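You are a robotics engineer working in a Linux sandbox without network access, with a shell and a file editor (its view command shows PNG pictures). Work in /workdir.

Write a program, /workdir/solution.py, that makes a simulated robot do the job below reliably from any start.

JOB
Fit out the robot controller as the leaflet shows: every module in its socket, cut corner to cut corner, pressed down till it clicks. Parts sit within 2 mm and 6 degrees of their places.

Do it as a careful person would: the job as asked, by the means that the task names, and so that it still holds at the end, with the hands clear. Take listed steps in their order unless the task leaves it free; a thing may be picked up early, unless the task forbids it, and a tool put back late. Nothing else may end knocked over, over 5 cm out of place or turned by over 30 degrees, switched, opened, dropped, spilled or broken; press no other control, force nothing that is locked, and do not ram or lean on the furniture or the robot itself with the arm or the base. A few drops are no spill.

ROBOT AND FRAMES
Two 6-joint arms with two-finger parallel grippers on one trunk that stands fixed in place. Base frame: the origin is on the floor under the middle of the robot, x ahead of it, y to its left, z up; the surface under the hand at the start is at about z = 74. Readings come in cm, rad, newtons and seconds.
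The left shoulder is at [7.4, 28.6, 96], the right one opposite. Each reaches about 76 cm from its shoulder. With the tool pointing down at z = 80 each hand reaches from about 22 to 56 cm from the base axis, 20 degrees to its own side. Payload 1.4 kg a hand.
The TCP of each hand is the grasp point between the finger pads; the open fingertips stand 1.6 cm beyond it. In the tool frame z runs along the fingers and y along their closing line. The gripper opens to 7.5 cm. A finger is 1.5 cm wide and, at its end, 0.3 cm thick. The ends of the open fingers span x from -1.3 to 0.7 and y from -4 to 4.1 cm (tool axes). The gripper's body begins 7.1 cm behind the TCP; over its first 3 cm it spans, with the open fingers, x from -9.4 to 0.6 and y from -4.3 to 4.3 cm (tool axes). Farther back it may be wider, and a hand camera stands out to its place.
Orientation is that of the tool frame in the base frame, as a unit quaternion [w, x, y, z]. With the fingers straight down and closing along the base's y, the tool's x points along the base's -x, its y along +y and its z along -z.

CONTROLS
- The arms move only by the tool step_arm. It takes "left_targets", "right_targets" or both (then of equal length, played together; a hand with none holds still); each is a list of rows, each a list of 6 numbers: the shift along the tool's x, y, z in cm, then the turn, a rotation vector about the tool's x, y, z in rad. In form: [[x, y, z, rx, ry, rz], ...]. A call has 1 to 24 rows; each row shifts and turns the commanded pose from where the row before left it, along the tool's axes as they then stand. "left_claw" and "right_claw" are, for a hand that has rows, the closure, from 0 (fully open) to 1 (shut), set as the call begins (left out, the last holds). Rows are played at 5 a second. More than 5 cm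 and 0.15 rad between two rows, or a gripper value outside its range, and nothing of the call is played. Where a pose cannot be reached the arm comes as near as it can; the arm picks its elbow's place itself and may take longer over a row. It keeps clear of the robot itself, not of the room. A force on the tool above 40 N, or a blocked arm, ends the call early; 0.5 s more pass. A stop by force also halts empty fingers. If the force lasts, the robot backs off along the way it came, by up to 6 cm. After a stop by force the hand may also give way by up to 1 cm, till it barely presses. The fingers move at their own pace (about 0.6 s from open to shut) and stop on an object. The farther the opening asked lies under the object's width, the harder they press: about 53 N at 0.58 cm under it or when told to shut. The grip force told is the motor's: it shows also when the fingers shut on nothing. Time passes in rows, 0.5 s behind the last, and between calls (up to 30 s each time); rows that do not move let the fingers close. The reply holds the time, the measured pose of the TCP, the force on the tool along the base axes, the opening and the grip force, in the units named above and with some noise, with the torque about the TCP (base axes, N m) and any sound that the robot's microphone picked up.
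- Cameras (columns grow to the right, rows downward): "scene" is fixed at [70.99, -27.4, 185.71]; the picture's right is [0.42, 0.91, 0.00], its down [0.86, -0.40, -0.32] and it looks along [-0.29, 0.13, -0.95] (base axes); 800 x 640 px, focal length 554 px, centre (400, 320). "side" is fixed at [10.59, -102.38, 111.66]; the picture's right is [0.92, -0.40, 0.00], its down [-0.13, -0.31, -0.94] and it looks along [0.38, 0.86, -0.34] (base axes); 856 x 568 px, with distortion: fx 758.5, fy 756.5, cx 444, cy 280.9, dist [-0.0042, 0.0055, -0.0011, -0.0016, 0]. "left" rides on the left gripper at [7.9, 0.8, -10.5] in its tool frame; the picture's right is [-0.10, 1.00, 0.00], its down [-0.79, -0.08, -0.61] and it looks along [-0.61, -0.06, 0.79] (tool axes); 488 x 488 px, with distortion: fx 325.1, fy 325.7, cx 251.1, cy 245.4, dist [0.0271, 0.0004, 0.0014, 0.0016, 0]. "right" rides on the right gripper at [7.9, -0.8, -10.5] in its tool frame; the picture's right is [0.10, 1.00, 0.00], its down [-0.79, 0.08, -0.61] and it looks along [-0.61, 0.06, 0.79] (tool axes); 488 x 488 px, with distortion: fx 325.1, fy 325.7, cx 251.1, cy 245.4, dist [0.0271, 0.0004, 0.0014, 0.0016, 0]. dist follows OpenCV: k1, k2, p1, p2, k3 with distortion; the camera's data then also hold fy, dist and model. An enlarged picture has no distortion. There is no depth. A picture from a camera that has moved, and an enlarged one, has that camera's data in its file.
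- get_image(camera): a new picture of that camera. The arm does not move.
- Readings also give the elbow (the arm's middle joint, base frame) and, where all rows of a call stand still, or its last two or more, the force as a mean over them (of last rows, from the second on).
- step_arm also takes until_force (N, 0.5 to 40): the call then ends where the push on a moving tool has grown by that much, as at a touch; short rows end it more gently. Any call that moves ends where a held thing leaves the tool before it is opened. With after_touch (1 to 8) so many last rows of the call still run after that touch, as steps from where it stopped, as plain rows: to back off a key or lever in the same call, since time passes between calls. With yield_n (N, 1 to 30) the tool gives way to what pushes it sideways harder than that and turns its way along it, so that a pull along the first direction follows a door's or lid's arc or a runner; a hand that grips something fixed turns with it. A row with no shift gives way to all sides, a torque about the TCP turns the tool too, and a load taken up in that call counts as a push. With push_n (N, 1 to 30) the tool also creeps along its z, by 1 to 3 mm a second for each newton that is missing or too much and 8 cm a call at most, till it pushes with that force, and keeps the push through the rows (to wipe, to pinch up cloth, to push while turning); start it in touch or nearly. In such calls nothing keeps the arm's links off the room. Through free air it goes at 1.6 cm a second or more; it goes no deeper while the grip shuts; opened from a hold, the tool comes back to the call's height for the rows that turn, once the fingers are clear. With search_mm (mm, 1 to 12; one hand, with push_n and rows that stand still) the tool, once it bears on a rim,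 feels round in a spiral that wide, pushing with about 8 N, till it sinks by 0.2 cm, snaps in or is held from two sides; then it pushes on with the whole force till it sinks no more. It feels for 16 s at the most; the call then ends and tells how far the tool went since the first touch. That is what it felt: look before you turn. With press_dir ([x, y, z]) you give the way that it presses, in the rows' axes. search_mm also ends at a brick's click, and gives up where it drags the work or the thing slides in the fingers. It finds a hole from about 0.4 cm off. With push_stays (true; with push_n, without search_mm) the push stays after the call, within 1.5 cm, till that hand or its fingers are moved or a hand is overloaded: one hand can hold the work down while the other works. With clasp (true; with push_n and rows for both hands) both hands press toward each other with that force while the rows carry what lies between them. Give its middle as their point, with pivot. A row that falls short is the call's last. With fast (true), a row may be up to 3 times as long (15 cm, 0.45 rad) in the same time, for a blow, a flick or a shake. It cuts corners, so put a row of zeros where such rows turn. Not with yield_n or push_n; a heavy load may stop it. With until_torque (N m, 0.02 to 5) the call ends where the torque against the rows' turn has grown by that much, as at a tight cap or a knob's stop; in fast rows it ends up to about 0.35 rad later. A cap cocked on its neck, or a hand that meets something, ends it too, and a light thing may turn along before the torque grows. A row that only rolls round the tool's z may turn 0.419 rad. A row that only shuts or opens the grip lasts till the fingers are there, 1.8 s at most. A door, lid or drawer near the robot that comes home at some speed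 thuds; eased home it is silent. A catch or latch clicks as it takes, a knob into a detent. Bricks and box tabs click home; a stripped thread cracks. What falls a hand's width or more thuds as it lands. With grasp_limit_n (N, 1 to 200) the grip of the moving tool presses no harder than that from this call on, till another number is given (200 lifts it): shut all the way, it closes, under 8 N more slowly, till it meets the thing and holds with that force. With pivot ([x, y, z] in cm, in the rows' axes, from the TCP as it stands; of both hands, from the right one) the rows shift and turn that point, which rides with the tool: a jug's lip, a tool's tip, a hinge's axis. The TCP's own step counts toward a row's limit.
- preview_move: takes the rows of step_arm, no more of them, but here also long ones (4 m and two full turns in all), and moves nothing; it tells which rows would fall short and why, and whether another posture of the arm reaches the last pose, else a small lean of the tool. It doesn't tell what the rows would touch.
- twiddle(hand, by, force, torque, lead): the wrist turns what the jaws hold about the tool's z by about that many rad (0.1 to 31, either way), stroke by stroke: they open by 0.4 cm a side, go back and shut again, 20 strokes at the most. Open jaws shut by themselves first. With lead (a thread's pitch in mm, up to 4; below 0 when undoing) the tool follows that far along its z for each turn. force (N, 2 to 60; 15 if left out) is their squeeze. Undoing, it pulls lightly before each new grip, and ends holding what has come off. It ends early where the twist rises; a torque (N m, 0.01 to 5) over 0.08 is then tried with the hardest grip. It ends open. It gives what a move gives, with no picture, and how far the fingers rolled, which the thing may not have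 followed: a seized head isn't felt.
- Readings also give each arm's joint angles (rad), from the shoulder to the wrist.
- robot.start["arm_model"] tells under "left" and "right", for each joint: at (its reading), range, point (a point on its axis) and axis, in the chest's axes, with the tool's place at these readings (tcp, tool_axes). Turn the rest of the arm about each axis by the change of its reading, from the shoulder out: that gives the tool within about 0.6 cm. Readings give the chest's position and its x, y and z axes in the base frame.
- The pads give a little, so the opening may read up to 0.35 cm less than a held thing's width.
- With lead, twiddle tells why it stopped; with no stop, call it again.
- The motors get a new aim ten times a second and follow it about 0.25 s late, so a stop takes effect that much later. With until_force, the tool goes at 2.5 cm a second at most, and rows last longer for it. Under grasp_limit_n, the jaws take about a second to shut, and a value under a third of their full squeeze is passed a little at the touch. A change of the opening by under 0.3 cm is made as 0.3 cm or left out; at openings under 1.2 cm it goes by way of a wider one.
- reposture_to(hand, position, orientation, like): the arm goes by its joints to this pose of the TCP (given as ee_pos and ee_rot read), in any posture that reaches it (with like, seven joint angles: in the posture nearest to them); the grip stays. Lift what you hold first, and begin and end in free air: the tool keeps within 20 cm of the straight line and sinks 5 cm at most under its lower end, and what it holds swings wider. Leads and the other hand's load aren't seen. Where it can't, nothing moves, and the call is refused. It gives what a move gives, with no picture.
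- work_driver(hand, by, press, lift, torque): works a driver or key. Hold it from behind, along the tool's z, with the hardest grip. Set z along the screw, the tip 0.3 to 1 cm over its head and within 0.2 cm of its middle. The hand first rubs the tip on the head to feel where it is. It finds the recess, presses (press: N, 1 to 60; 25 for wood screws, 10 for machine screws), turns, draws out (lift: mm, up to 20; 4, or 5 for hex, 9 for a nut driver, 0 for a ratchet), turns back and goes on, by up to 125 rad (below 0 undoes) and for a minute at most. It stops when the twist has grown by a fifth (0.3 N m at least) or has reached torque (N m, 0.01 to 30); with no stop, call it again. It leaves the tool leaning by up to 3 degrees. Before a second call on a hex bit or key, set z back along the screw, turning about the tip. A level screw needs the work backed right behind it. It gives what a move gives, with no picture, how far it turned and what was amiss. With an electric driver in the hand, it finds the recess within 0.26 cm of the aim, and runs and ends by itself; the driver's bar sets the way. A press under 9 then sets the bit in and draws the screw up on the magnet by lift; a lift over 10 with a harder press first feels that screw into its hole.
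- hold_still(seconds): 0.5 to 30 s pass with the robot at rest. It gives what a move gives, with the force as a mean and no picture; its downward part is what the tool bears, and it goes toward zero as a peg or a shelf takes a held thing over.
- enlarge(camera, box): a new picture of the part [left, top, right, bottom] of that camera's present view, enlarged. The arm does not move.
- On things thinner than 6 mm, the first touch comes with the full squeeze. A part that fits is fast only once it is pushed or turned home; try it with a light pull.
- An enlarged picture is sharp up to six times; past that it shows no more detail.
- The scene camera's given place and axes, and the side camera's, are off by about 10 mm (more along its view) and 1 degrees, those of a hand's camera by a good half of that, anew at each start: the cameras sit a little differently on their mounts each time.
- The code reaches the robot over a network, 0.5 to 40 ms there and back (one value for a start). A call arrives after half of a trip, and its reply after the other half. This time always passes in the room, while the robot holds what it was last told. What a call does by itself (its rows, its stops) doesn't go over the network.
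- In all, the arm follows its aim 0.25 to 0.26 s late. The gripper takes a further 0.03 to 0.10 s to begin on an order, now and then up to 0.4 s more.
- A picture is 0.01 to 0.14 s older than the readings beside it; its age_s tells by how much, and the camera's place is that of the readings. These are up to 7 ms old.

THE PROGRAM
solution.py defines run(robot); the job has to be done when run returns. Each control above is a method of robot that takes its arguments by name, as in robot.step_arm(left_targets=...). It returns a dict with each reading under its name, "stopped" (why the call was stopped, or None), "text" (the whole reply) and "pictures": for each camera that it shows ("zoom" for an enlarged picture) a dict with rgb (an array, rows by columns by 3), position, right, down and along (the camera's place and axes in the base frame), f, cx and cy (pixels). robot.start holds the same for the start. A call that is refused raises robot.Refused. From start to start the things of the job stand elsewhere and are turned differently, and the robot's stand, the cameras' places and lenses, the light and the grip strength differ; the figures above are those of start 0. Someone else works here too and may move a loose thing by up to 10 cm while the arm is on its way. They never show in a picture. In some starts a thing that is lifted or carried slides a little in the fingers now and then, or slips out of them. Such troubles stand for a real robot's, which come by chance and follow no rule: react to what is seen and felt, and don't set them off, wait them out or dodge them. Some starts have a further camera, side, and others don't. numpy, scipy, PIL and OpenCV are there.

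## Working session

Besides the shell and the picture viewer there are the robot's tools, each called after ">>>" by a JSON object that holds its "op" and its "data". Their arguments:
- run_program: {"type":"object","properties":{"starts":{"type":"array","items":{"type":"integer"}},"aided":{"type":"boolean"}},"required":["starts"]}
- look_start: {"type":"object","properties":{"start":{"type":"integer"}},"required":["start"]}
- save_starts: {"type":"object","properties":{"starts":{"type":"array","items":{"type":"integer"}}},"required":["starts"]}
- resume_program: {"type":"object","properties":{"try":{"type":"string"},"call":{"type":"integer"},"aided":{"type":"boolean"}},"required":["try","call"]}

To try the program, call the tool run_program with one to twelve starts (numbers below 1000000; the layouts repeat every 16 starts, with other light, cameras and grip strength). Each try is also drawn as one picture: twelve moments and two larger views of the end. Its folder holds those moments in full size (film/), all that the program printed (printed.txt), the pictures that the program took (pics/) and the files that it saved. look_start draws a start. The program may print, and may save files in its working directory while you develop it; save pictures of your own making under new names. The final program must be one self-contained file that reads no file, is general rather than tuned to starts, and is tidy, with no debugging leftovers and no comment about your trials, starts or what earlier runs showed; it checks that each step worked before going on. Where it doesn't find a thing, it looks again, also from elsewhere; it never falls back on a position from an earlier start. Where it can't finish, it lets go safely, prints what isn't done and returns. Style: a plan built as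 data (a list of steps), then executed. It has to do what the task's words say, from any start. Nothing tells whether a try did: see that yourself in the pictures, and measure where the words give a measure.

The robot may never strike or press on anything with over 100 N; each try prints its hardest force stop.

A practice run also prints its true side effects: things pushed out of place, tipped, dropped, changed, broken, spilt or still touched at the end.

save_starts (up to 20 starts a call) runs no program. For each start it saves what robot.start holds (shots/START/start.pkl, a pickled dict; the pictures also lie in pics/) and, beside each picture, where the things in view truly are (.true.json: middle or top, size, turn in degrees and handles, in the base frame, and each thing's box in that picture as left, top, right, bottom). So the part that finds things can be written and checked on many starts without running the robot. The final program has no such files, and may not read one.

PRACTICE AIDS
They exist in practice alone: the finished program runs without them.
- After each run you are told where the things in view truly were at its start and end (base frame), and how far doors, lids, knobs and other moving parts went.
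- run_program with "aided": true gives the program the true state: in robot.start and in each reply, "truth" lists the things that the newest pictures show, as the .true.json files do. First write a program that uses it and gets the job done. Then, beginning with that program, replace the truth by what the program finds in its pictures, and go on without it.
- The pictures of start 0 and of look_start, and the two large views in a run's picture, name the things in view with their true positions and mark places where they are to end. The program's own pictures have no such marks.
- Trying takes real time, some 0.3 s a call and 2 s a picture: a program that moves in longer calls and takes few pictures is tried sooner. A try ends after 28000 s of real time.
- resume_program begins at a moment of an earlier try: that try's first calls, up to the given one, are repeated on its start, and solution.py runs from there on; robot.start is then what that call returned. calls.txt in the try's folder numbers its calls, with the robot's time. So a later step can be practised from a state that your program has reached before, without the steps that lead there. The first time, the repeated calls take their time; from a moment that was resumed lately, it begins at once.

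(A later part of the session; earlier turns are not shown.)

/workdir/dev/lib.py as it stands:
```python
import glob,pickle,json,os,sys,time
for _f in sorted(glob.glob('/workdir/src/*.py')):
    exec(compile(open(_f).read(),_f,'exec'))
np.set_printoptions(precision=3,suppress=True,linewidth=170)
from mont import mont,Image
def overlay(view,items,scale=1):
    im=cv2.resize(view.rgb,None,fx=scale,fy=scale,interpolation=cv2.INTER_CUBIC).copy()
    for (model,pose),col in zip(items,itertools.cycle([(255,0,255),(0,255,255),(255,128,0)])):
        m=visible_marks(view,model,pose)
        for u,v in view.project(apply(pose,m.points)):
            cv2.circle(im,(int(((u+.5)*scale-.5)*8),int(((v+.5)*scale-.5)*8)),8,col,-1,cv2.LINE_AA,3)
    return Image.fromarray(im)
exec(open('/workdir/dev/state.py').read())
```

```bash
cd /workdir && cat src/35_models.py src/40_finding.py src/45_space.py
```

```text
# ---------------------------------------------------------------- the things of the job
# A module's axes: x through its thickness, y along its length, z up from its foot.
# Its cut corner is at (+x, -y), and so is that of each socket in the board's axes.

TABLE = 74.0
RIM_HEIGHT, SOCKET_DEPTH, BEVEL = 2.4, 1.2, 0.1


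def outline(width, length, cut, grow=0.0):
    cut, x, y = cut + grow * (2 - math.sqrt(2)), width / 2 + grow, length / 2 + grow
    return np.array([(-x, -y, 0), (x - cut, -y, 0), (x, cut - y, 0), (x, y, 0), (-x, y, 0)])


class Kind:
    """A type of module: its shape and its looks."""

    def __init__(self, name, size, cut, colour, finned=False):
        self.name, self.size, self.cut, self.colour, self.finned = name, np.array(size, float), cut, colour, finned
        width, length, height = size
        self.weight = 0.0095 * width * length * height
        rings = [(-BEVEL, -height / 2), (0, BEVEL - height / 2), (0, height / 2 - BEVEL), (-BEVEL, height / 2)]
        self.shape = Solid(np.vstack([outline(width, length, cut, grow) + z * EZ for grow, z in rings]))
        self.body = Solid(np.vstack([outline(width, length, cut) + z * EZ for z in (-height / 2, height / 2)]))
        self.skin = self.body.skin(0.7)
        lines = [(a, b, None, 1) for a, b, _, _ in self.shape.edges]
        faces = [(i, j) for _, _, i, j in self.shape.edges]
        self.all_marks = marks_along(lines, max(size) / 22)
        self.beside = np.array(faces)[self.all_marks.lines]
        upright = np.abs(self.shape.normals[:, 2])
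        self.bevelled = ((upright > 0.1) & (upright < 0.9))[self.beside].any(1)

    def marks(self, eye, focal):
        marks = self.all_marks
        facing = np.einsum("nk,njk->nj", unit(eye - marks.points), self.shape.normals[self.beside])
        front, back = facing.max(1), facing.min(1)
        weights = np.where(back < 0, 1.0, np.where(self.bevelled, 0.2, 0.6))
        weights = weights * (front > 0) * ((back < 0) | (back > 0.08))
        marks = Marks(marks.points, marks.ways, marks.sides, weights, marks.lines)
        return marks[weights > 0]

    def rise(self, pose):
        """The height of the module's middle over what it rests on."""
        return -(self.shape.corners @ pose[2, :3]).min()


PSU = Kind("power supply", (4.0, 7.2, 6.4), 0.6, "plain")
CPU = Kind("processor module", (2.0, 7.2, 6.4), 0.6, "plain")
LARGE_AMP = Kind("large amplifier", (2.6, 7.2, 7.0), 0.6, "plain", finned=True)
SMALL_AMP = Kind("small amplifier", (2.0, 6.0, 5.6), 0.6, "blue", finned=True)
RELAY = Kind("safety relay", (2.2, 3.6, 4.2), 0.6, "yellow")
FUSE = Kind("fuse carrier", (1.4, 2.8, 3.2), 0.49, "orange")
BATTERY = Kind("backup battery", (2.4, 2.4, 4.0), 0.6, "purple")
GREEN = Kind("green terminal block", (1.8, 2.7, 3.0), 0.5, "green")
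RED = Kind("red terminal block", (1.8, 3.4, 3.0), 0.5, "red")
GREY = Kind("grey terminal block", (1.8, 4.2, 3.0), 0.5, "plain")
KINDS = (PSU, CPU, LARGE_AMP, SMALL_AMP, RELAY, FUSE, BATTERY, GREEN, RED, GREY)

# The board's axes: x along its rows, y toward its back wall, the origin at the height of the sockets' rims.
BACK_ROW, FRONT_ROW = 3.74, -5.06
SOCKETS = {
    "PSU": (PSU, -15.0, BACK_ROW), "CPU": (CPU, -9.8, BACK_ROW),
    "J1": (LARGE_AMP, -5.3, BACK_ROW), "J2": (LARGE_AMP, -0.6, BACK_ROW), "J3": (LARGE_AMP, 4.1, BACK_ROW),
    "J4": (SMALL_AMP, 8.5, BACK_ROW), "J5": (SMALL_AMP, 12.6, BACK_ROW), "J6": (SMALL_AMP, 16.7, BACK_ROW),
    "K1": (RELAY, -15.8, FRONT_ROW), "K2": (RELAY, -11.2, FRONT_ROW),
    "F1": (FUSE, -6.6, FRONT_ROW), "F2": (FUSE, -2.6, FRONT_ROW), "BAT": (BATTERY, 1.8, FRONT_ROW),
    "X1": (GREEN, 6.6, FRONT_ROW), "X2": (RED, 11.3, FRONT_ROW), "X3": (GREY, 16.0, FRONT_ROW),
}


def seat_of(socket):
    """The pose of a module that is home in this socket, in the board's axes."""
    kind, x, y = SOCKETS[socket]
    return shift((x, y, kind.size[2] / 2 - SOCKET_DEPTH))


class BoardModel:
    """The edges of the sockets: both sides of the light rim, and the feet of the walls."""

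    RINGS = ((0.35, 0, -1, 1.0), (0.15, 0, 1, 1.0), (0.33, -SOCKET_DEPTH, -1, 0.5), (0.04, -SOCKET_DEPTH, 1, 0.5))

    def __init__(self):
        lines, notes = [], []
        for kind, x, y in SOCKETS.values():
            for ring, (grow, z, lighter, weight) in enumerate(self.RINGS):
                corners = outline(*kind.size[:2], kind.cut, grow) + (x, y, z)
                for a, b in zip(corners, np.roll(corners, -1, 0)):
                    outward = unit(np.cross(b - a, EZ))
                    lines.append((a, b, outward * lighter, weight))
                    notes.append((ring, *outward, x, y, *kind.size[:2] / 2))
        self.all_marks = marks_along(lines, 0.6)
        self.notes = np.array(notes)[self.all_marks.lines]

    def marks(self, eye, focal):
        ring, outward, middle, half = self.notes[:, 0], self.notes[:, 1:4], self.notes[:, 4:6], self.notes[:, 6:]
        sight = eye - self.all_marks.points
        facing = np.sum(unit(sight) * outward, 1)
        at_rim = self.all_marks.points + sight * SOCKET_DEPTH / np.maximum(sight[:, 2:], 0.1)
        beyond = (np.abs(at_rim[:, :2] - middle) - half).max(1)
        clear = ((ring < 2) | ((ring == 2) & (facing > 0.2) & (beyond < 1.4))
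                 | ((ring == 3) & (facing < -0.2) & (beyond < -0.1)))
        scale = focal / np.linalg.norm(sight, axis=1) * np.sqrt(1 - facing ** 2)
        return self.all_marks[clear & (scale > 5)]


BOARD = BoardModel()
BOARD_SOLIDS = (box((-19.7, -9.4, -RIM_HEIGHT), (19.7, 9.4, -SOCKET_DEPTH)),
                box((-17.4, -7.5, -SOCKET_DEPTH), (18.1, 7.7, 0)), box((-19.7, 8.8, -RIM_HEIGHT), (19.7, 9.4, 1.1)))


class LeafletModel:
    """The leaflet's outline. Its axes: the origin in the middle of its foot, x to its back, z up."""

    def __init__(self):
        slope = np.array([14.7, 0, 26.0])
        self.corners = np.array([21 * EY, -21 * EY, slope - 21 * EY, slope + 21 * EY])
        self.solid = Solid(np.vstack([self.corners, self.corners * (0, 1.04, 0) + 19 * EX]))
        inward = (slope, EY, -slope, -EY)
        self.all_marks = marks_along([(a, b, unit(side), 1) for a, b, side in
                                      zip(self.corners, np.roll(self.corners, -1, 0), inward)], 1.0)

    def marks(self, eye, focal):
        return self.all_marks


LEAFLET = LeafletModel()
ROBOT_SOLIDS = [box((-15, -44, TABLE), (19, 44, 86.5)), box((-9, -5, TABLE), (2, 5, 170))] + [
    box((0, y - 5, TABLE), (11, y + 5, 115)) for y in (-30, 30)]

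# ---------------------------------------------------------------- finding things in pictures

# Hue (degrees) and least strength of each colour, with the table as the reference for the light.
HUES = {"green": (-140, 0.46), "yellow": (-78, 0.33), "orange": (-39, 0.24), "red": (-2, 0.5), "purple": (63, 0.3),
        "blue": (122, 0.14)}
TABLE_TINT = -0.24 - 0.17j
UPRIGHT, LYING, ON_EDGE = np.eye(3), rot(-90 * DEG * EY), rot(-90 * DEG * EX)
CUBE_TURNS = np.round(Rotation.create_group("O").as_matrix())


def table_colour(view):
    grid = np.stack(np.meshgrid(np.arange(24.0, 70), np.arange(-52.0, 52), [TABLE]), -1).reshape(-1, 3)
    colours = view.colours(view.project(grid[view.open_to(grid)])[:, None])[:, 0]
    red, green, blue = colours.T
    return np.median(colours[(green > 1.08 * red) & (green > blue) & (green < 1.7 * red)], 0)


def tints(view, table):
    """Each pixel's departure from grey as a complex number, and its brightness against the table."""
    logs = np.log(view.image + 10) - np.log(table + 10).astype(np.float32)
    return (logs[..., 0] - logs[..., 1]) + 1j * (logs[..., 2] - logs[..., 1]) + TABLE_TINT, logs.mean(-1)


def likeness(view, table, colour):
    """How well each pixel fits a colour, from 0 to 1."""
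    tint, light = tints(view, table)
    if colour == "table":
        found = (np.abs(tint - TABLE_TINT) < 0.12) & (np.abs(light) < 0.7)
    elif colour == "paper":
        found = (np.abs(tint + 0.05j) < 0.15) & (light > 0.15)
    elif colour == "plain":
        found = np.clip((0.18 - np.abs(tint)) / 0.06, 0, 1)
    else:
        hue, least = HUES[colour]
        astray = np.abs(np.angle(tint * np.exp(-1j * hue * DEG))) / DEG
        found = np.clip((24 - astray) / 8, 0, 1) * np.clip((np.abs(tint) - least) / 0.08 + 0.5, 0, 1)
    return found.astype(np.float32)


def slack_in(axes, pose, slack):
    """A covariance given along and about the axes of a frame, in the axes of pose."""
    carry = adjoint(inv(pose) @ axes)
    return carry @ np.diag(np.array(slack) ** 2) @ carry.T


def level_slack(pose, across, up, tilt, turn):
    return slack_in(shift(pose[:3, 3]), pose, (across, across, up, tilt, tilt, turn))


def resting(kind, turn, place):
    """The pose of a module that rests on the table."""
    pose = frame(turn, (place[0], place[1], 0))
    return shift((TABLE + kind.rise(pose)) * EZ) @ pose


def settled(kind, pose):
    """The nearest pose in which the module rests flat on the table."""
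    axis = np.argmax(np.abs(pose[2, :3]))
    up = pose[:3, axis] * np.sign(pose[2, axis])
    return resting(kind, turn_onto(up, EZ) @ pose[:3, :3], pose[:3, 3])


def rests_flat(kind, pose):
    return np.abs(pose[2, :3]).max() > math.cos(3.5 * DEG) and pose[2, 3] - kind.rise(pose) < TABLE + 0.7


def reach_over(kind, pose, points, way=EZ):
    """How far points have to go along a way to be past a module."""
    return (apply(pose, kind.body.corners) @ way).max() - (points @ way).min()


def top_at(kind, pose, spot):
    """The point of a module's top that lies over a spot."""
    normals, spot = kind.body.normals @ pose[:3, :3].T, np.array([spot[0], spot[1], 0])
    upward = normals[:, 2] > 0.01
    return spot + EZ * ((normals @ (pose[:3, 3] - spot) - kind.body.offsets)[upward] / normals[upward, 2]).min()


def onto_table(view, kind, pose, over=0.0):
    """Move a module along the line of sight till it rests on the table, or so many cm over it."""
    return frame(pose[:3, :3], view.on_level(view.project(pose[:3, 3]), TABLE + kind.rise(pose) + over))


def silhouette(view, solid, pose):
    return cv2.convexHull(view.project(apply(pose, solid.corners)).astype(np.float32))[:, 0]


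def blot(image, view, solid, pose, margin):
    """Clear what a body covers in an image of a view, and margin cm around it."""
    corners = apply(inv(view.pose) @ pose, solid.corners)
    if corners[:, 2].min() > 2:
        rim = np.int32(np.clip(silhouette(view, solid, pose), -5000, 5000))
        cv2.fillConvexPoly(image, rim, 0)
        cv2.polylines(image, [rim], True, 0, max(1, round(2 * margin * view.f / corners[:, 2].mean())))


def peak(fitting, pixels, size):
    """The middle of the fullest patch, in an image with so many pixels to the cm."""
    for width, least in ((0.8 * size, 0.5), (min(2.0, 0.8 * size), 0.4)):
        blurred = cv2.GaussianBlur(fitting, (0, 0), 0.35 * width * pixels)
        if blurred.max() > least:
            return np.array(cv2.minMaxLoc(blurred)[3], float)
    return None


def looks(view, kind, pose, fitting):
    """A bonus where the colour ends at the module's outline and the fins lie toward its head."""
    rim = silhouette(view, kind.body, pose)
    scale = view.f / np.linalg.norm(pose[:3, 3] - view.pose[:3, 3])
    sides = np.roll(rim, -1, 0) - rim
    along = rim + sides * np.linspace(0.1, 0.9, 7)[:, None, None]
    outward = unit(sides[:, ::-1] * (1, -1)) * 0.35 * scale
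    lengths = np.linalg.norm(sides, axis=1)
    inner, outer = (np.average(view.colours(along + way * outward, fitting)[..., 0].mean(0), weights=lengths)
                    for way in (-1, 1))
    bonus = 0.2 * (inner - outer - 0.7)
    if kind.finned and apply(inv(pose), view.pose[:3, 3])[0] > kind.size[0] / 2 + 2:
        strip = np.stack(np.meshgrid([0.5], np.linspace(-0.3, 0.3, 7), np.linspace(0.26, 0.42, 12)), -1)[:, 0]
        head, foot = (np.log(view.colours(view.project(apply(pose, (strip * kind.size * (1, 1, end)).reshape(-1, 3)))
                                          [:, None]).mean() + 10) for end in (1, -1))
        bonus += 0.4 * (np.clip(head - foot, -0.25, 0.25) - 0.25)
    return bonus


def recognise(view, table, kind, point, reach):
    """Scores and poses, the best first, for a module that rests on the table within reach cm of point."""
    pixels = view.f / np.linalg.norm(point - view.pose[:3, 3])
    guesses = [onto_table(view, kind, frame(rot(yaw * DEG * EZ) @ face, point))
               for face in (LYING, UPRIGHT, ON_EDGE) for yaw in range(0, 180, 6)]
    rough = []
    for _, pose in slide_search(view, kind, guesses, reach * pixels)[:8]:
        rough += [other for other in alike(kind, pose) if all(apart(other, known)[1] > 14 for known in rough)]
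    fitting, found = likeness(view, table, kind.colour), [(0.0, None)]
    for _, pose in slide_search(view, kind, [onto_table(view, kind, pose) for pose in rough], 0.8 * pixels)[:12]:
        pose = onto_table(view, kind, pose)
        fit = fit_edges([view], kind, pose, level_slack(pose, 1, 0.05, 0.003, 0.1), (8, 6, 4, 3, 2))
        usual = 0.04 * (pose[2, 0] > 0.9) + 0.02 * (pose[2, 2] > 0.9)
        if fit.count > 25:
            found.append((fit.support + looks(view, kind, fit.pose, fitting) + usual, settled(kind, fit.pose)))
    return sorted(found, key=lambda pair: -pair[0])


def tumbled_turns(step=11.25):
    """All the ways in which a box may be turned, so many degrees apart."""
    turns = []
    for tilt in np.arange(0, 181, step) * DEG:
        for roll in np.linspace(0, 90, round(90 / step * math.sin(tilt)) + 1) * DEG:
            turns += [spin(2, yaw * DEG) @ spin(1, tilt) @ spin(2, roll) for yaw in np.arange(0, 360, step * 0.8)]
    return turns


def alike(kind, pose):
    """The poses in which a module takes up nearly the same room."""
    return [pose @ frame(turn) for turn in CUBE_TURNS if np.abs(np.abs(turn) @ kind.size - kind.size).max() < 0.9]


def distinct(found, count):
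    """The best few of (score, pose) pairs that differ from each other."""
    kept = []
    for score, pose in sorted(found, key=lambda pair: -pair[0]):
        if len(kept) < count and all(max(np.divide(apart(pose, other), (1.5, 14))) > 1 for _, other in kept):
            kept.append((score, pose))
    return kept


def recognise_tumbled(view, table, kind, point, reach):
    """Scores and poses for a module that may lie at any slant, within reach cm of the line of sight to point."""
    far = np.linalg.norm(point - view.pose[:3, 3])
    places = slide_search(view, kind, frame(tumbled_turns(), point), reach * view.f / far)
    fitting, found = likeness(view, table, kind.colour), []
    for _, pose in distinct(places[:400], 60):
        fit = fit_edges([view], kind, pose, slack_in(frame(view.pose[:3, :3], pose[:3, 3]), pose, [1, 1, 3] + [0.15] * 3),
                        (14, 10, 8, 6, 4, 3, 2))
        if fit.count > 25:
            found.append((fit.support + looks(view, kind, fit.pose, fitting), fit.pose))
    return distinct(found, 10)


def label_sign(view, kind, pose):
    """From 1 where a view shows print on the module's head or none on its foot, to -1 where it shows the contrary."""
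    eye = apply(inv(pose), view.pose[:3, 3])
    end = np.sign(eye[2])
    face = np.stack(np.meshgrid(np.linspace(-0.28, 0.2, 9), np.linspace(-0.3, 0.36, 25), [end / 2]), -1)[:, :, 0] * kind.size
    points = apply(pose, face.reshape(-1, 3))
    if end * unit(eye - face[12, 4])[2] < 0.25 or view.open_to(points).mean() < 0.9:
        return 0.0
    shades = np.log(view.colours(view.project(points)[:, None]).mean(-1) + 14).reshape(25, 9)
    return end * np.clip((np.abs(np.diff(shades, 2, 0)).mean() - 0.09) / 0.05, -1, 1)


def identify(views, kind, guesses):
    """The pose that close views from several sides bear out best, and how well they show its edges."""
    def judged(pose):
        pose = fit_edges(views, kind, pose, [1.5] * 3 + [0.15] * 3, (20, 14, 10, 7, 5)).pose
        fits = [fit_edges([view], kind, pose, [0.12] * 3 + [0.012] * 3, (8, 6, 4, 3, 2)) for view in views]
        edges = sum((fit.support - 0.35) * fit.count / 150 for fit in fits)
        labels = sum(label_sign(view, kind, fit.pose) for view, fit in zip(views, fits))
        return edges + 0.15 * labels, Fit(pose, np.average([fit.support for fit in fits], weights=[fit.count + 1 for fit in fits]))

    places = []
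    for view in views:
        pixels = view.f / np.linalg.norm(guesses[0][:3, 3] - view.pose[:3, 3])
        places += distinct(slide_search(view, kind, guesses, 1.5 * pixels), 5)
    rough = distinct([(score, fit.pose) for score, fit in (judged(pose) for _, pose in places)], 3)
    verdicts = [judged(other) for _, pose in rough for other in alike(kind, pose)]
    return max(verdicts, key=lambda verdict: verdict[0], default=(0, Fit(guesses[0])))[1]


def board_guesses(view, table):
    """Poses where something of the board's size covers the table, the likeliest first."""
    bare = cv2.blur(likeness(view, table, "table"), (5, 5))
    inner = np.array([(x, y, -1) for x in np.linspace(-18.5, 18.5, 13) for y in (-8, -4, 0, 4, 8)])
    outer = np.array([(x, y, -2) for x in np.linspace(-18, 18, 9) for y in (-11, 12)]
                     + [(x, y, -2) for x in (-21.5, 21.5) for y in np.linspace(-8, 8, 9)])
    spots = np.stack(np.meshgrid(np.arange(34.0, 66), np.arange(-30.0, 31), [TABLE + RIM_HEIGHT]), -1).reshape(-1, 1, 3)
    found = []
    for yaw in np.arange(-135, -44, 3):
        turn = rot(yaw * DEG * EZ)
        around, on = (view.colours(view.project(spots + points @ turn.T), bare).mean((1, 2)) for points in (outer, inner))
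        found.append(((around - on).max(), frame(turn, spots[(around - on).argmax(), 0])))
    guesses = []
    for _, pose in sorted(found, key=lambda pair: -pair[0]):
        if all(apart(pose, other)[1] > 8 for other in guesses):
            guesses.append(pose)
    return guesses[:3]


def find_board(views, guesses, reach, slack):
    """The best fit of the board near any of several poses."""
    places = slide_search(views[0], BOARD, guesses, reach, keep=2)[:6]
    fits = [fit_edges(views, BOARD, pose, slack, (8, 8, 6, 4, 3, 2, 2)) for _, pose in places]
    return max(fits, key=lambda fit: fit.support, default=Fit(guesses[0]))


def find_leaflet(view, table, board):
    paper = cv2.blur(likeness(view, table, "paper"), (5, 5))
    marks = LEAFLET.all_marks[::3]
    spots = np.stack(np.meshgrid(board[0, 3] + np.arange(8.0, 40), board[1, 3] + np.arange(-36.0, 37), [TABLE]), -1)
    spots, best = spots.reshape(-1, 1, 3), (0.0, None)
    for yaw in np.arange(-45, 46, 3):
        turn = rot(yaw * DEG * EZ)
        inner, outer = (view.project(spots + (marks.points + way * marks.sides) @ turn.T) for way in (0.9, -0.9))
        score = ((view.colours(inner, paper) - view.colours(outer, paper))[..., 0] * view.inside(inner)).mean(1)
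        if score.max() > best[0]:
            best = (score.max(), frame(turn, spots[score.argmax(), 0]))
    if best[0] < 0.2:
        return None
    return fit_edges([view], LEAFLET, best[1], (1, 1, 0.01, 0.001, 0.001, 0.05), (8, 6, 4, 3)).pose


def find_table(view, table):
    """The table's edges, as lines (outward normal, offset) in the base frame."""
    mask = cv2.morphologyEx(likeness(view, table, "table").astype(np.uint8), cv2.MORPH_OPEN, np.ones((5, 5)))
    _, labels, stats, _ = cv2.connectedComponentsWithStats(mask)
    large = 1 + np.flatnonzero(stats[1:, cv2.CC_STAT_AREA] > 0.1 * stats[1:, cv2.CC_STAT_AREA].max())
    rim = cv2.convexHull(cv2.findNonZero(np.isin(labels, large).astype(np.uint8)))[:, 0]
    return ConvexHull(view.on_level(rim, TABLE)[:, :2]).equations


def find_fingers(views, opening):
    """Where the fingers are in the tool's axes as they are read; the views are posed in those axes."""
    model, fits = FingerModel(opening), []
    for view in views:
        sight = unit(np.array([FRONT, 0, TIP]) - view.pose[:3, 3])
        places = slide_search(view, model, [shift(sight * depth) for depth in np.arange(-2.4, 2.5, 0.2)], 55)
        fits.append(fit_edges(views, model, places[0][1], (1, 1, 1, 0.006, 0.006, 0.006), (8, 6, 4, 3, 2, 2), np.eye(4)))
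    return max(fits, key=lambda fit: fit.support)

# ---------------------------------------------------------------- free space


class Relief:
    """The height of everything that stands on the table, in layers grown by several margins."""

    CELL, LOW, SHAPE = 0.2, np.array([-20.0, -90.0]), (600, 900)
    FINE, COARSE, WIDE, LINKS = range(4)
    MARGINS = ((0.25, 0.1), (1.1, 0.45), (2.6, 1.8), (5.5, 5.0))

    def __init__(self, things=(), under=None):
        self.layers = (np.stack([np.full(self.SHAPE, TABLE + up, np.float32) for _, up in self.MARGINS])
                       if under is None else under.layers.copy())
        for solid, pose in things:
            self.add(solid, pose)

    def add(self, solid, pose):
        normals = solid.normals @ pose[:3, :3].T
        corners = apply(pose, solid.corners)
        for layer, (out, up) in zip(self.layers, self.MARGINS):
            low, high = self.cells(corners.min(0) - out), self.cells(corners.max(0) + out) + 1
            x, y = (self.LOW[k] + np.arange(low[k], high[k]) * self.CELL for k in (0, 1))
            top, foot = np.full((len(x), len(y)), corners[:, 2].max() + up), -np.inf
            for (nx, ny, nz), offset in zip(normals, solid.offsets - normals @ pose[:3, 3]):
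                room = out * math.hypot(nx, ny) + up * abs(nz) - offset - nx * x[:, None] - ny * y
                if nz > 1e-4:
                    top = np.minimum(top, room / nz)
                else:
                    foot = np.maximum(foot, room / min(nz, -1e-4))
            window = layer[low[0]:high[0], low[1]:high[1]]
            np.maximum(window, np.where(top >= foot, top, 0), out=window, casting="unsafe")

    def cells(self, points):
        return np.clip(np.rint((points[..., :2] - self.LOW) / self.CELL).astype(int), 0, np.array(self.SHAPE) - 1)

    def room(self, layer, points):
        """The least height of a set of points (last axis but one) over a layer."""
        cells = self.cells(points)
        return (points[..., 2] - self.layers[layer][cells[..., 0], cells[..., 1]]).min(-1)

    def rooms(self, layer, points, spots):
        """The same for several sets of points, each shifted to each of several spots."""
        strides = (self.SHAPE[1], 1)
        cells = (np.rint(points[..., :2] / self.CELL).astype(int) @ strides)[..., None] + self.cells(spots) @ strides
        return (points[..., 2:].astype(np.float32) - self.layers[layer].take(cells, mode="clip")).min(-2)

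    def hand_room(self, tools, opening):
        return np.minimum(self.room(self.FINE, apply(tools, finger_points(opening))),
                          self.room(self.COARSE, apply(tools, body_points(opening))))

    def arm_room(self, hand, joints):
        links = link_frames(hand, joints)
        centres = [links[3] @ (6.5, 0, -7.4, 1), links[4] @ (0, 0, 0, 1), links[5] @ (0, 0, -5, 1)]
        return self.room(self.LINKS, np.stack(centres, -2)[..., :3])


def find_way(kinematics, relief, start, goal, points):
    """Joint readings from start to goal, and for each whether it is in the open: straight up, across, straight down.

    points outline the hand and its load in the tool's axes.
    """
    def readings(poses):
        return kinematics.allowed(kinematics.joints(poses, STRAIGHTEST))

    def rising(pose, extra):
        lift = max(0.0, 0.3 - relief.room(Relief.WIDE, apply(pose, points))) + extra
        return readings(shift(np.linspace(0, min(lift, 30), int(lift) + 2)[:, None] * EZ) @ pose)

    part = np.linspace(0, 1, 60)[1:-1, None]
    for extra, pull in ((0, 0), (2, 0), (4, 0), (7, 0), (4, 7), (11, 0), (9, 8), (7, 15), (15, 10), (15, 20)):
        up, down = rising(start, extra), rising(goal, extra)[::-1]
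        across = up[-1] * (1 - part) + down[0] * part
        if pull:
            poses = kinematics.tool(across)
            inward = unit((SHOULDER[kinematics.hand] - poses[:, :3, 3]) * (1, 1, 0))
            across = readings(shift(inward * pull * np.sin(part * math.pi)) @ poses)
        way = np.vstack([up, across, down])
        if (relief.room(Relief.WIDE, apply(kinematics.tool(across), points)).min() > -0.3
                and relief.arm_room(kinematics.hand, across).min() > -1 and np.abs(np.diff(way, axis=0)).max() < 0.3):
            return way, np.repeat([False, True, False], [len(up), len(across), len(down)])
    return None
```

```bash
cd /workdir && cat src/50_planning.py; cat dev/p1.py; diff dev/src_018/50_planning.py src/50_planning.py; diff dev/src_018/45_space.py src/45_space.py
```

```text
# ---------------------------------------------------------------- choosing grasps and places

PAD = np.array([(x, 0, z) for z in np.arange(-1.9, TIP, 0.2) for x in np.arange(-2.9, FRONT, 0.2)
                if x > np.interp(-z, -FINGER[:, 0], FINGER[:, 1])])
TIP_CORNERS = np.array([(FRONT, 0, TIP), (-0.4, 0, TIP)])
APPROACHES = [quarter + angle for quarter in (0, 90, 180, 270) for angle in (0, 10, 20, 30, 35, 40, 45, 50, 55, 60, 70, 80)]
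TABLE_GAP, SOCKET_GAP = 1.2, 0.7
MOVE_COST = 4.0


class Grasps:
    """Ways to hold a module, as poses of the tool in the module's axes."""

    def __init__(self, kind, poses):
        poses = np.array(poses)
        widths = np.round(np.abs(poses[:, :3, 1])) @ kind.size
        pads = apply(poses, PAD)
        sides = poses[:, None, :3, 1] * (widths[:, None, None] / 2 - 0.03)
        touch = np.minimum(kind.body.gap(pads + sides) < 0, kind.body.gap(pads - sides) < 0)
        areas = touch.sum(1) * 0.04 + 1e-6
        self.kind, self.poses, self.widths = kind, poses, widths
        self.middles = np.sum(pads * touch[..., None], 1) * 0.04 / areas[:, None]
        self.costs = np.where(areas > 0.3, 0.8 / areas, 9) + np.linalg.norm(self.middles, axis=1) * kind.size.prod() / 400
        self.costs += np.clip(2 * (widths + 1.0 - WIDEST), 0, None)
        self.points = {gap: [np.array([apply(pose, outline(min(width + gap, WIDEST))) for pose, width in zip(poses, widths)])
                             for outline in (finger_points, body_points)] for gap in (TABLE_GAP, SOCKET_GAP)}

    def holding(self, hands, relief, pose, spots=None, gap=TABLE_GAP, least=0.0):
        """What it costs each hand to hold the module so, at pose, shifted to each spot: [hand, grasp, spot]."""
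        if spots is None:
            spots = np.round(pose[None, :3, 3] * (1, 1, 0))
            pose = shift(-spots[0]) @ pose
        costs = np.full((len(hands), len(self.poses), len(spots)), np.inf, np.float32)
        tools = pose @ self.poses
        fingers, body = (apply(pose, points) for points in self.points[gap])
        which = np.flatnonzero((np.abs(tools[:, 2, 1]) < 0.6) & (tools[:, 2, 2] < -0.3) & (body[..., 2].min(1) > TABLE + 0.4))
        room = relief.rooms(Relief.COARSE, body[which], spots)
        grasp, spot = np.nonzero((room > least) & (relief.rooms(Relief.FINE, fingers[which], spots) > 0))
        crowding = 0.6 * np.clip(1 - room[grasp, spot] / 1.5, 0, 1) + 4 * np.abs(tools[which[grasp], 2, 1])
        tools = tools[which[grasp]]
        tools[:, :3, 3] += spots[spot]
        for index, hand in enumerate(hands):
            near = np.flatnonzero(np.linalg.norm(tools[:, :2, 3] - SHOULDER[hand.name][:2], axis=1) < 75)
            joints = hand.kinematics.joints(tools[near], rough=True)
            cost = hand.kinematics.strain(joints, least * 5 * DEG) + hand.dislike(tools[near])
            near, joints, cost = (each[np.isfinite(cost)] for each in (near, joints, cost))
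            above = hand.kinematics.joints(shift(3 * EZ) @ tools[near], rough=True)
            clear = np.isfinite(hand.kinematics.strain(above, -2 * DEG)) & (relief.arm_room(hand.name, joints) > 0)
            costs[index, which[grasp[near]], spot[near]] = np.where(clear, cost + crowding[near], np.inf)
        return costs

    def seating(self, hands, relief, seat):
        """What it costs each hand to press the module home, held so: [hand, grasp]."""
        tilts = np.arccos(np.clip(-self.poses[:, 2, 2], -1, 1))
        costs = self.holding(hands, relief, seat, gap=SOCKET_GAP)[..., 0] + (tilts / (30 * DEG)) ** 2
        return np.where(tilts < 46 * DEG, costs + np.linalg.norm(self.middles[:, :2], axis=1), np.inf)


@functools.cache
def grasps_of(kind):
    half, poses = kind.size / 2, []
    for axis, sign, angle, variant in itertools.product(range(3), (1, -1), APPROACHES, (0, 1)):
        across, along = [each for each in np.eye(3) if not each[axis]]
        way = math.cos(angle * DEG) * across + math.sin(angle * DEG) * along
        turn = np.column_stack([np.cross(sign * np.eye(3)[axis], way), sign * np.eye(3)[axis], way])
        if axis == 0:
            spot, beyond = (half[2] - (1.4, 0.9)[variant]) * EZ, (1.5, 1.0)[variant]
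        else:
            spot, beyond = -variant * np.sign(round(way @ along, 6)) * min(2.0, half @ along - 0.9) * along, 1.5
        low, high = 0.2 - half + (SOCKET_DEPTH + 0.1) * EZ * (axis == 0), half - 0.2
        pose = frame(turn, spot + (beyond - TIP) * way - 0.1 * turn[:, 0])
        corners, steep = apply(pose, TIP_CORNERS), np.abs(way) > 0.3
        over = ((corners - np.where(way > 0, high, low))[:, steep] / way[steep]).max()
        entry = ((spot + np.sign(way) * half)[steep] / way[steep]).min()
        poses.append(shift(-max(0.0, over, entry + beyond - 3.3) * way) @ pose)
    return Grasps(kind, poses)


class Routes:
    """The cheapest ways to bring a module to its seat, setting it down on the way as often as it takes."""

    def __init__(self, grasps, hands, relief, direct, board, spots, present):
        self.grasps, self.hands, self.spots, self.direct = grasps, hands, spots, direct
        faces = [UPRIGHT, LYING, ON_EDGE]
        faces += [present] * all(face[2] @ present[2] < 0.9 for face in faces)
        self.turns = [resting(grasps.kind, rot(yaw * DEG * EZ) @ face, (0, 0)) for face in faces for yaw in range(0, 360, 30)]
        self.holds = np.full(self.direct.shape + (len(self.turns), len(spots)), np.inf, np.float32)
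        for index, turn in enumerate(self.turns):
            free = np.flatnonzero(relief.rooms(Relief.WIDE, apply(turn, grasps.kind.skin) * (1, 1, 0) + TABLE * EZ, spots) > -2)
            self.holds[:, :, index, free] = grasps.holding(hands, relief, turn, spots[free], least=0.25)
        self.extra = 0.02 * np.linalg.norm(spots[:, :2] - board[:2, 3], axis=1) + 0.4 * np.array(
            [abs(turn[2, 1]) for turn in self.turns])[:, None]
        self.onward = self.direct
        for _ in range(4):
            self.values = (self.holds + self.taking()[..., None, None].astype(np.float32)).min((0, 1))
            self.onward = np.minimum(self.direct, self.setting_down().min((2, 3)))

    def taking(self):
        """What it costs from here on, once a hand takes the module by a grasp."""
        return self.onward + self.grasps.costs + MOVE_COST

    def setting_down(self, dead_end=np.inf):
        """What it costs from here on, once the module is set down: [hand, grasp, turn, spot]."""
        return self.holds + (np.minimum(self.values, dead_end) + self.extra).astype(np.float32)

    def place(self, costs):
        turn, spot = np.unravel_index(costs.argmin(), costs.shape)
        return shift(self.spots[spot]) @ self.turns[turn]


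@dataclass
class Carry:
    """Take a part by a grasp and bring it to a pose on the table, or into a socket."""
    part: object
    hand: object
    grasp: np.ndarray
    place: np.ndarray = None
    socket: str = ""


@dataclass
class Drag:
    """Pull a part over the table with the shut fingertips on its top."""
    part: object
    hand: object
    touch: np.ndarray
    vector: np.ndarray


@dataclass
class Tamp:
    """Press a part that stands in its socket home with the shut fingertips."""
    part: object
    hand: object
    touch: np.ndarray


def touches(hand, point):
    """Poses of the tool in which the tip of the shut fingers is at a point, each with a cost for its slant."""
    out = point - SHOULDER[hand.name]
    for swing, tilt, roll in itertools.product((0, -30, 30, -60, 60), (0, 15, 30, 42, 52, 60), (0, 90, -90)):
        touch = tool_pose(None, math.atan2(out[1], out[0]) / DEG + swing, tilt, 0, roll)
        tip = apply(touch, TIP_CORNERS)
        yield shift(point - tip[tip[:, 2] < tip[:, 2].min() + 0.05].mean(0)) @ touch, tilt / 60


def plan_drag(part, routes, relief, on_table):
    """The drag after which the part is easiest to take, or at least nearer; None if there is none."""
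    kind, hands, middle = part.kind, routes.hands, part.pose[:3, 3]
    vectors = np.array([far * np.array([math.cos(a), math.sin(a), 0]) for far in (4, 7, 11, 16, 22)
                        for a in np.arange(24) * 15 * DEG])
    skin = apply(part.pose, kind.skin)
    core = skin - 0.45 * unit((skin - middle) * (1, 1, 0))
    sweep = np.linspace(0, 1, 16)[1:, None, None, None] * vectors[:, None]
    sunk = 0 if rests_flat(kind, part.pose) else min(0, relief.room(Relief.FINE, core))
    vectors = vectors[(relief.room(Relief.FINE, core + sweep).min(0) > sunk - 0.5) & on_table(middle + vectors)]
    if not len(vectors):
        return None
    ends, here = middle * (1, 1, 0) + vectors, shift(-middle * (1, 1, 0)) @ settled(kind, part.pose)
    ease = [(routes.grasps.holding(hands, relief, frame(rot(yaw * DEG * EZ)) @ here, ends, least=0.25)
             + routes.taking()[..., None]).min((0, 1)) for yaw in (-20, 0, 20)]
    reach = np.min([np.linalg.norm(ends[:, :2] - SHOULDER[name][:2], axis=1) for name in HANDS], 0)
    costs = np.minimum(ease, 30 + 0.3 * np.abs(reach - 42)).mean(0) + 0.12 * np.linalg.norm(vectors, axis=1)
    best, spread = (np.inf, None), kind.size[np.abs(here[2, :3]) < 0.7].min() / 2 - 0.7
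    for hand, short in itertools.product(hands, (0, max(spread, 0))):
        out = unit((middle - SHOULDER[hand.name]) * (1, 1, 0))
        for touch, slant in touches(hand, top_at(kind, part.pose, middle - short * out)):
            tools = shift(np.linspace(0, 1, 7)[:, None, None] * vectors) @ touch
            effort = hand.kinematics.strain(hand.kinematics.joints(tools, rough=True), -2 * DEG).max(0) + hand.dislike(touch)
            if np.isfinite(effort).any():
                total = np.where(relief.hand_room(tools, 0).min(0) > 0.3, costs + effort + 0.6 * short + slant, np.inf)
                if total.min() < best[0]:
                    best = (total.min(), Drag(part, hand, inv(part.pose) @ touch, vectors[total.argmin()]))
    return best[1]


class Planner:
    """Says what to do next to get a part into a socket."""

    def __init__(self, cell):
        self.cell, self.hands = cell, list(cell.hands.values())

    def spots(self, clear_of=()):
        board = self.cell.board
        spots = np.stack(np.meshgrid(np.arange(23.0, board[0, 3] + 8, 3), np.arange(-57.0, 58, 3), [0]), -1).reshape(-1, 3)
        spots = spots[self.cell.on_table(spots, 7)]
        for part in clear_of:
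            spots = spots[np.linalg.norm(spots[:, :2] - part.pose[:2, 3], axis=1) > 19]
        return spots

    def next_socket(self, kind):
        return next(name for name in self.cell.empty() if SOCKETS[name][0] is kind)

    def filled(self, *without):
        """The relief as it will be with the board full."""
        return Relief([(SOCKETS[name][0].body, self.cell.seat(name)) for name in self.cell.empty()],
                      self.cell.relief(*without))

    def routes(self, part, clear_of=(), grasps=None, later=False):
        grasps, relief = grasps or grasps_of(part.kind), self.cell.relief(part)
        direct = grasps.seating(self.hands, relief, self.cell.seat(self.next_socket(part.kind)))
        return Routes(grasps, self.hands, self.filled(part) if later else relief, direct, self.cell.board,
                      self.spots(clear_of), settled(part.kind, part.pose)[:3, :3])

    def starts(self, part, relief):
        """The cost of each grasp where the part now is."""
        return grasps_of(part.kind).holding(self.hands, relief, part.pose)[..., 0]

    def filling(self, socket):
        """The next action for a socket; None once it is filled."""
        for part in self.cell.parts:
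            if part.socket == socket:
                return None if part.home or part.tamps > 3 else self.tamping(part)
        kind, seat = SOCKETS[socket][0], self.cell.seat(socket)
        grasps, options = grasps_of(kind), []
        for part in self.cell.loose():
            if part.kind is kind:
                relief = self.cell.relief(part)
                starts = self.starts(part, relief)
                options.append((part, starts, starts + grasps.costs + grasps.seating(self.hands, relief, seat)))
        if not options:
            raise Trouble(f"no {kind.name} is found")
        part, starts, direct = min(options, key=lambda option: (option[2].min(), option[1].min()))
        if direct.min() > 8:
            routes = self.routes(part)
            totals = starts + routes.taking() - MOVE_COST
            if not np.isfinite(totals.min()):
                return self.freeing(part, routes)
            if totals.min() < direct.min() - 0.5:
                hand, grasp = np.unravel_index(totals.argmin(), totals.shape)
                return Carry(part, self.hands[hand], grasps.poses[grasp], routes.place(routes.setting_down()[hand, grasp]))
        hand, grasp = np.unravel_index(direct.argmin(), direct.shape)
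        return Carry(part, self.hands[hand], grasps.poses[grasp], socket=socket)

    def tamping(self, part):
        relief, options = self.cell.relief(part), []
        for hand in self.hands:
            for touch, slant in touches(hand, apply(part.pose, part.kind.size[2] / 2 * EZ)):
                if relief.hand_room(touch, 0) > 0.3:
                    effort = hand.kinematics.strain(hand.kinematics.joints(touch)) + hand.dislike(touch)
                    options.append((effort + 3 * slant, hand, inv(part.pose) @ touch))
        cost, hand, touch = min(options, key=lambda option: option[0], default=(np.inf, None, None))
        if not np.isfinite(cost):
            raise Trouble(f"no finger reaches the top of the {part.kind.name}")
        return Tamp(part, hand, touch)

    def tidying(self):
        """An action for a part that has come to lie on or against something; None if there is no such part."""
        for part in self.cell.loose():
            if not rests_flat(part.kind, part.pose):
                routes = self.routes(part, later=True)
                return self.aside(part, routes) or self.freeing(part, routes)
        return None

    def rescue(self):
        """An action for a part that would be hard to take once the board is full; None if there is no such part."""
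        behind = [(part, apply(inv(self.cell.board), part.pose[:3, 3])) for part in self.cell.loose()]
        behind = [(abs(x), part) for part, (x, y, _) in behind if y > 0 and abs(x) < 30]
        for _, part in sorted(behind, key=lambda pair: -pair[0]):
            routes = self.routes(part, later=True)
            if (self.starts(part, self.filled(part)) + routes.taking()).min() > 3 * MOVE_COST + 8:
                return self.aside(part, routes) or self.freeing(part, routes)
        return None

    def aside(self, part, routes):
        """Take a part to where it is best placed for its own turn; None if it cannot be taken."""
        places = routes.setting_down(40)
        totals = self.starts(part, self.cell.relief(part)) + routes.grasps.costs + places.min((2, 3))
        if not np.isfinite(totals.min()):
            return None
        hand, grasp = np.unravel_index(totals.argmin(), totals.shape)
        return Carry(part, self.hands[hand], routes.grasps.poses[grasp], routes.place(places[hand, grasp]))

    def unloading(self, hand):
        """Where to set down what a hand holds."""
        kind, held = hand.load
        routes = self.routes(Part(kind, hand.tool @ held), grasps=Grasps(kind, [*grasps_of(kind).poses, inv(held)]))
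        places = routes.setting_down(40)[self.hands.index(hand), -1]
        if not np.isfinite(places.min()):
            raise Trouble(f"there is no place for the {kind.name}")
        return routes.place(places)

    def freeing(self, part, routes):
        """No grasp leads on from where the part is: clear a neighbour away, or drag the part."""
        drag = plan_drag(part, routes, self.cell.relief(part), self.cell.on_table)
        others = sorted((other for other in self.cell.loose() if other is not part and apart(other.pose, part.pose)[0] < 18),
                        key=lambda other: apart(other.pose, part.pose)[0])
        helpful = [other for other in others
                   if np.isfinite((self.starts(part, self.cell.relief(part, other)) + routes.taking()).min())]
        for other in helpful + ([] if drag else others):
            action = self.aside(other, self.routes(other, [part], later=True))
            if action:
                return action
        for other in others:
            drag = drag or plan_drag(other, self.routes(other, [part]), self.cell.relief(other), self.cell.on_table)
        if drag is None:
            raise Trouble(f"the {part.kind.name} is out of reach")
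        return drag
from lib import *
import resource
L=pickle.load(open('layouts.pkl','rb'));K={k.name:k for k in KINDS}
class FakeHand:
    shunned=[];dislike=Hand.dislike
    def __init__(s,name,rng):
        s.name=name;s.kinematics=Kinematics(name);s.load=None;s.kinematics.sightings=[0]
        s.kinematics.errors[12:18]=rng.normal(size=6)*np.array([.7,.5,.3,2.5,2,3])*DEG
        s.kinematics.errors[:2]=rng.normal(size=2)*.8
def brief(p):
    a=np.argmax(np.abs(p[2,:3]));b=(a+1)%3
    return f"({p[0,3]:.0f},{p[1,3]:.0f}){'-+'[int(p[2,a]>0)]}{'xyz'[a]}{math.atan2(p[1,b],p[0,b])/DEG:.0f}"
def make(st,seed):
    rng=np.random.default_rng(seed*100+st);l=L[st]
    c=Cell.__new__(Cell);c.hands={n:FakeHand(n,rng) for n in HANDS};c.robot_place=np.eye(4)
    xy={1:(51.5,5),4:(53,5)}.get(st,l['board'][:2,3])
    c.board=frame(rot(-90*DEG*EZ),(*xy,TABLE+RIM_HEIGHT));c.leaflet=l['leaflet'];c.table=ConvexHull(l['table'][:,:2]).equations
    c.parts=[Part(K[t['name']],resting(K[t['name']],rot(rng.uniform(0,6.3)*EZ)@(LYING if t['tilt'] else UPRIGHT),t['centre'])) for t in l['things']]
    return c
def gdesc(g):
    ax='xyz'[np.argmax(np.abs(g[:3,1]))]
    return ax+'%.0f'%(math.acos(-g[2,2])/DEG)
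def do(c,a):
    if isinstance(a,Drag):
        a.part.pose=shift(a.vector)@a.part.pose;return f"drag{a.hand.name[0]}{np.linalg.norm(a.vector):.0f}"
    if a.socket: a.part.pose=c.seat(a.socket);a.part.socket=a.socket;a.part.home=True;return f"{a.hand.name[0]}{gdesc(a.grasp)}>HOME"
    a.part.pose=a.place;return f"{a.hand.name[0]}{gdesc(a.grasp)}>{brief(a.place)}"
if __name__=='__main__':
  for st in map(int,sys.argv[2:]):
    c=make(st,int(sys.argv[1]));P=Planner(c);n=0;t0=time.time();fail=0
    for s in ['back']+list(SOCKETS):
        out=[];t=time.time()
        for k in range(12):
            try: a=P.rescue() if s=='back' else P.filling(s)
            except Trouble as e: out.append('TROUBLE '+str(e));break
            if a is None: break
            out.append('['+a.part.kind.name[:7]+brief(a.part.pose)+']'+do(c,a));n+=1
        if s in c.empty(): 
            fail+=1;part=next(p for p in c.loose() if p.kind is SOCKETS[s][0]);part.socket=s;part.home=True;part.pose=c.seat(s)
        if out and (len(sys.argv)==3 or len(out)>3 or 'HOME' not in out[-1]): print(' ',s,*out,f'{time.time()-t:.1f}s')
    print(st,'moves',n,'fail',fail,f'{time.time()-t0:.0f}s',resource.getrusage(0).ru_maxrss//1024,'MB')
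83c83
<     def __init__(self, grasps, hands, relief, direct, board, spots, faces=(UPRIGHT, LYING, ON_EDGE)):
---
>     def __init__(self, grasps, hands, relief, direct, board, spots, present):
84a85,86
>         faces = [UPRIGHT, LYING, ON_EDGE]
>         faces += [present] * all(face[2] @ present[2] < 0.9 for face in faces)
152c154
<     sole = (skin - 0.45 * unit((skin - middle) * (1, 1, 0))) * (1, 1, 0) + TABLE * EZ
---
>     core = skin - 0.45 * unit((skin - middle) * (1, 1, 0))
154c156,157
<     vectors = vectors[(relief.room(Relief.FINE, sole + sweep).min(0) > -0.5) & on_table(middle + vectors)]
---
>     sunk = 0 if rests_flat(kind, part.pose) else min(0, relief.room(Relief.FINE, core))
>     vectors = vectors[(relief.room(Relief.FINE, core + sweep).min(0) > sunk - 0.5) & on_table(middle + vectors)]
157c160
<     ends, here = middle * (1, 1, 0) + vectors, shift(-middle * (1, 1, 0)) @ part.pose
---
>     ends, here = middle * (1, 1, 0) + vectors, shift(-middle * (1, 1, 0)) @ settled(kind, part.pose)
162,163c165
<     top, best = skin[:, 2].max(), (np.inf, None)
<     spread = np.sort(kind.size[np.abs(part.pose[2, :3]) < 0.7])[0] / 2 - 0.7
---
>     best, spread = (np.inf, None), kind.size[np.abs(here[2, :3]) < 0.7].min() / 2 - 0.7
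166c168
<         for touch, slant in touches(hand, np.append((middle - short * out)[:2], top)):
---
>         for touch, slant in touches(hand, top_at(kind, part.pose, middle - short * out)):
202c204
<                       self.spots(clear_of))
---
>                       self.spots(clear_of), settled(part.kind, part.pose)[:3, :3])
245a248,255
>     def tidying(self):
>         """An action for a part that has come to lie on or against something; None if there is no such part."""
>         for part in self.cell.loose():
>             if not rests_flat(part.kind, part.pose):
>                 routes = self.routes(part, later=True)
>                 return self.aside(part, routes) or self.freeing(part, routes)
>         return None
> 
268c278
<         routes = self.routes(Part(kind, held), grasps=Grasps(kind, [*grasps_of(kind).poses, inv(held)]))
---
>         routes = self.routes(Part(kind, hand.tool @ held), grasps=Grasps(kind, [*grasps_of(kind).poses, inv(held)]))
276c286
<         drag = plan_drag(part, routes, self.cell.relief(part), self.cell.on_table) if lies_flat(part) else None
---
>         drag = plan_drag(part, routes, self.cell.relief(part), self.cell.on_table)
285c295
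<         for other in [] if drag else filter(lies_flat, others):
---
>         for other in others:
290,293d299
< 
< 
< def lies_flat(part):
<     return np.abs(part.pose[2, :3]).max() > 0.995 and part.pose[2, 3] - part.kind.rise(part.pose) < TABLE + 0.5
80c80
<                 and relief.arm_room(kinematics.hand, way).min() > -1 and np.abs(np.diff(way, axis=0)).max() < 0.3):
---
>                 and relief.arm_room(kinematics.hand, across).min() > -1 and np.abs(np.diff(way, axis=0)).max() < 0.3):
```

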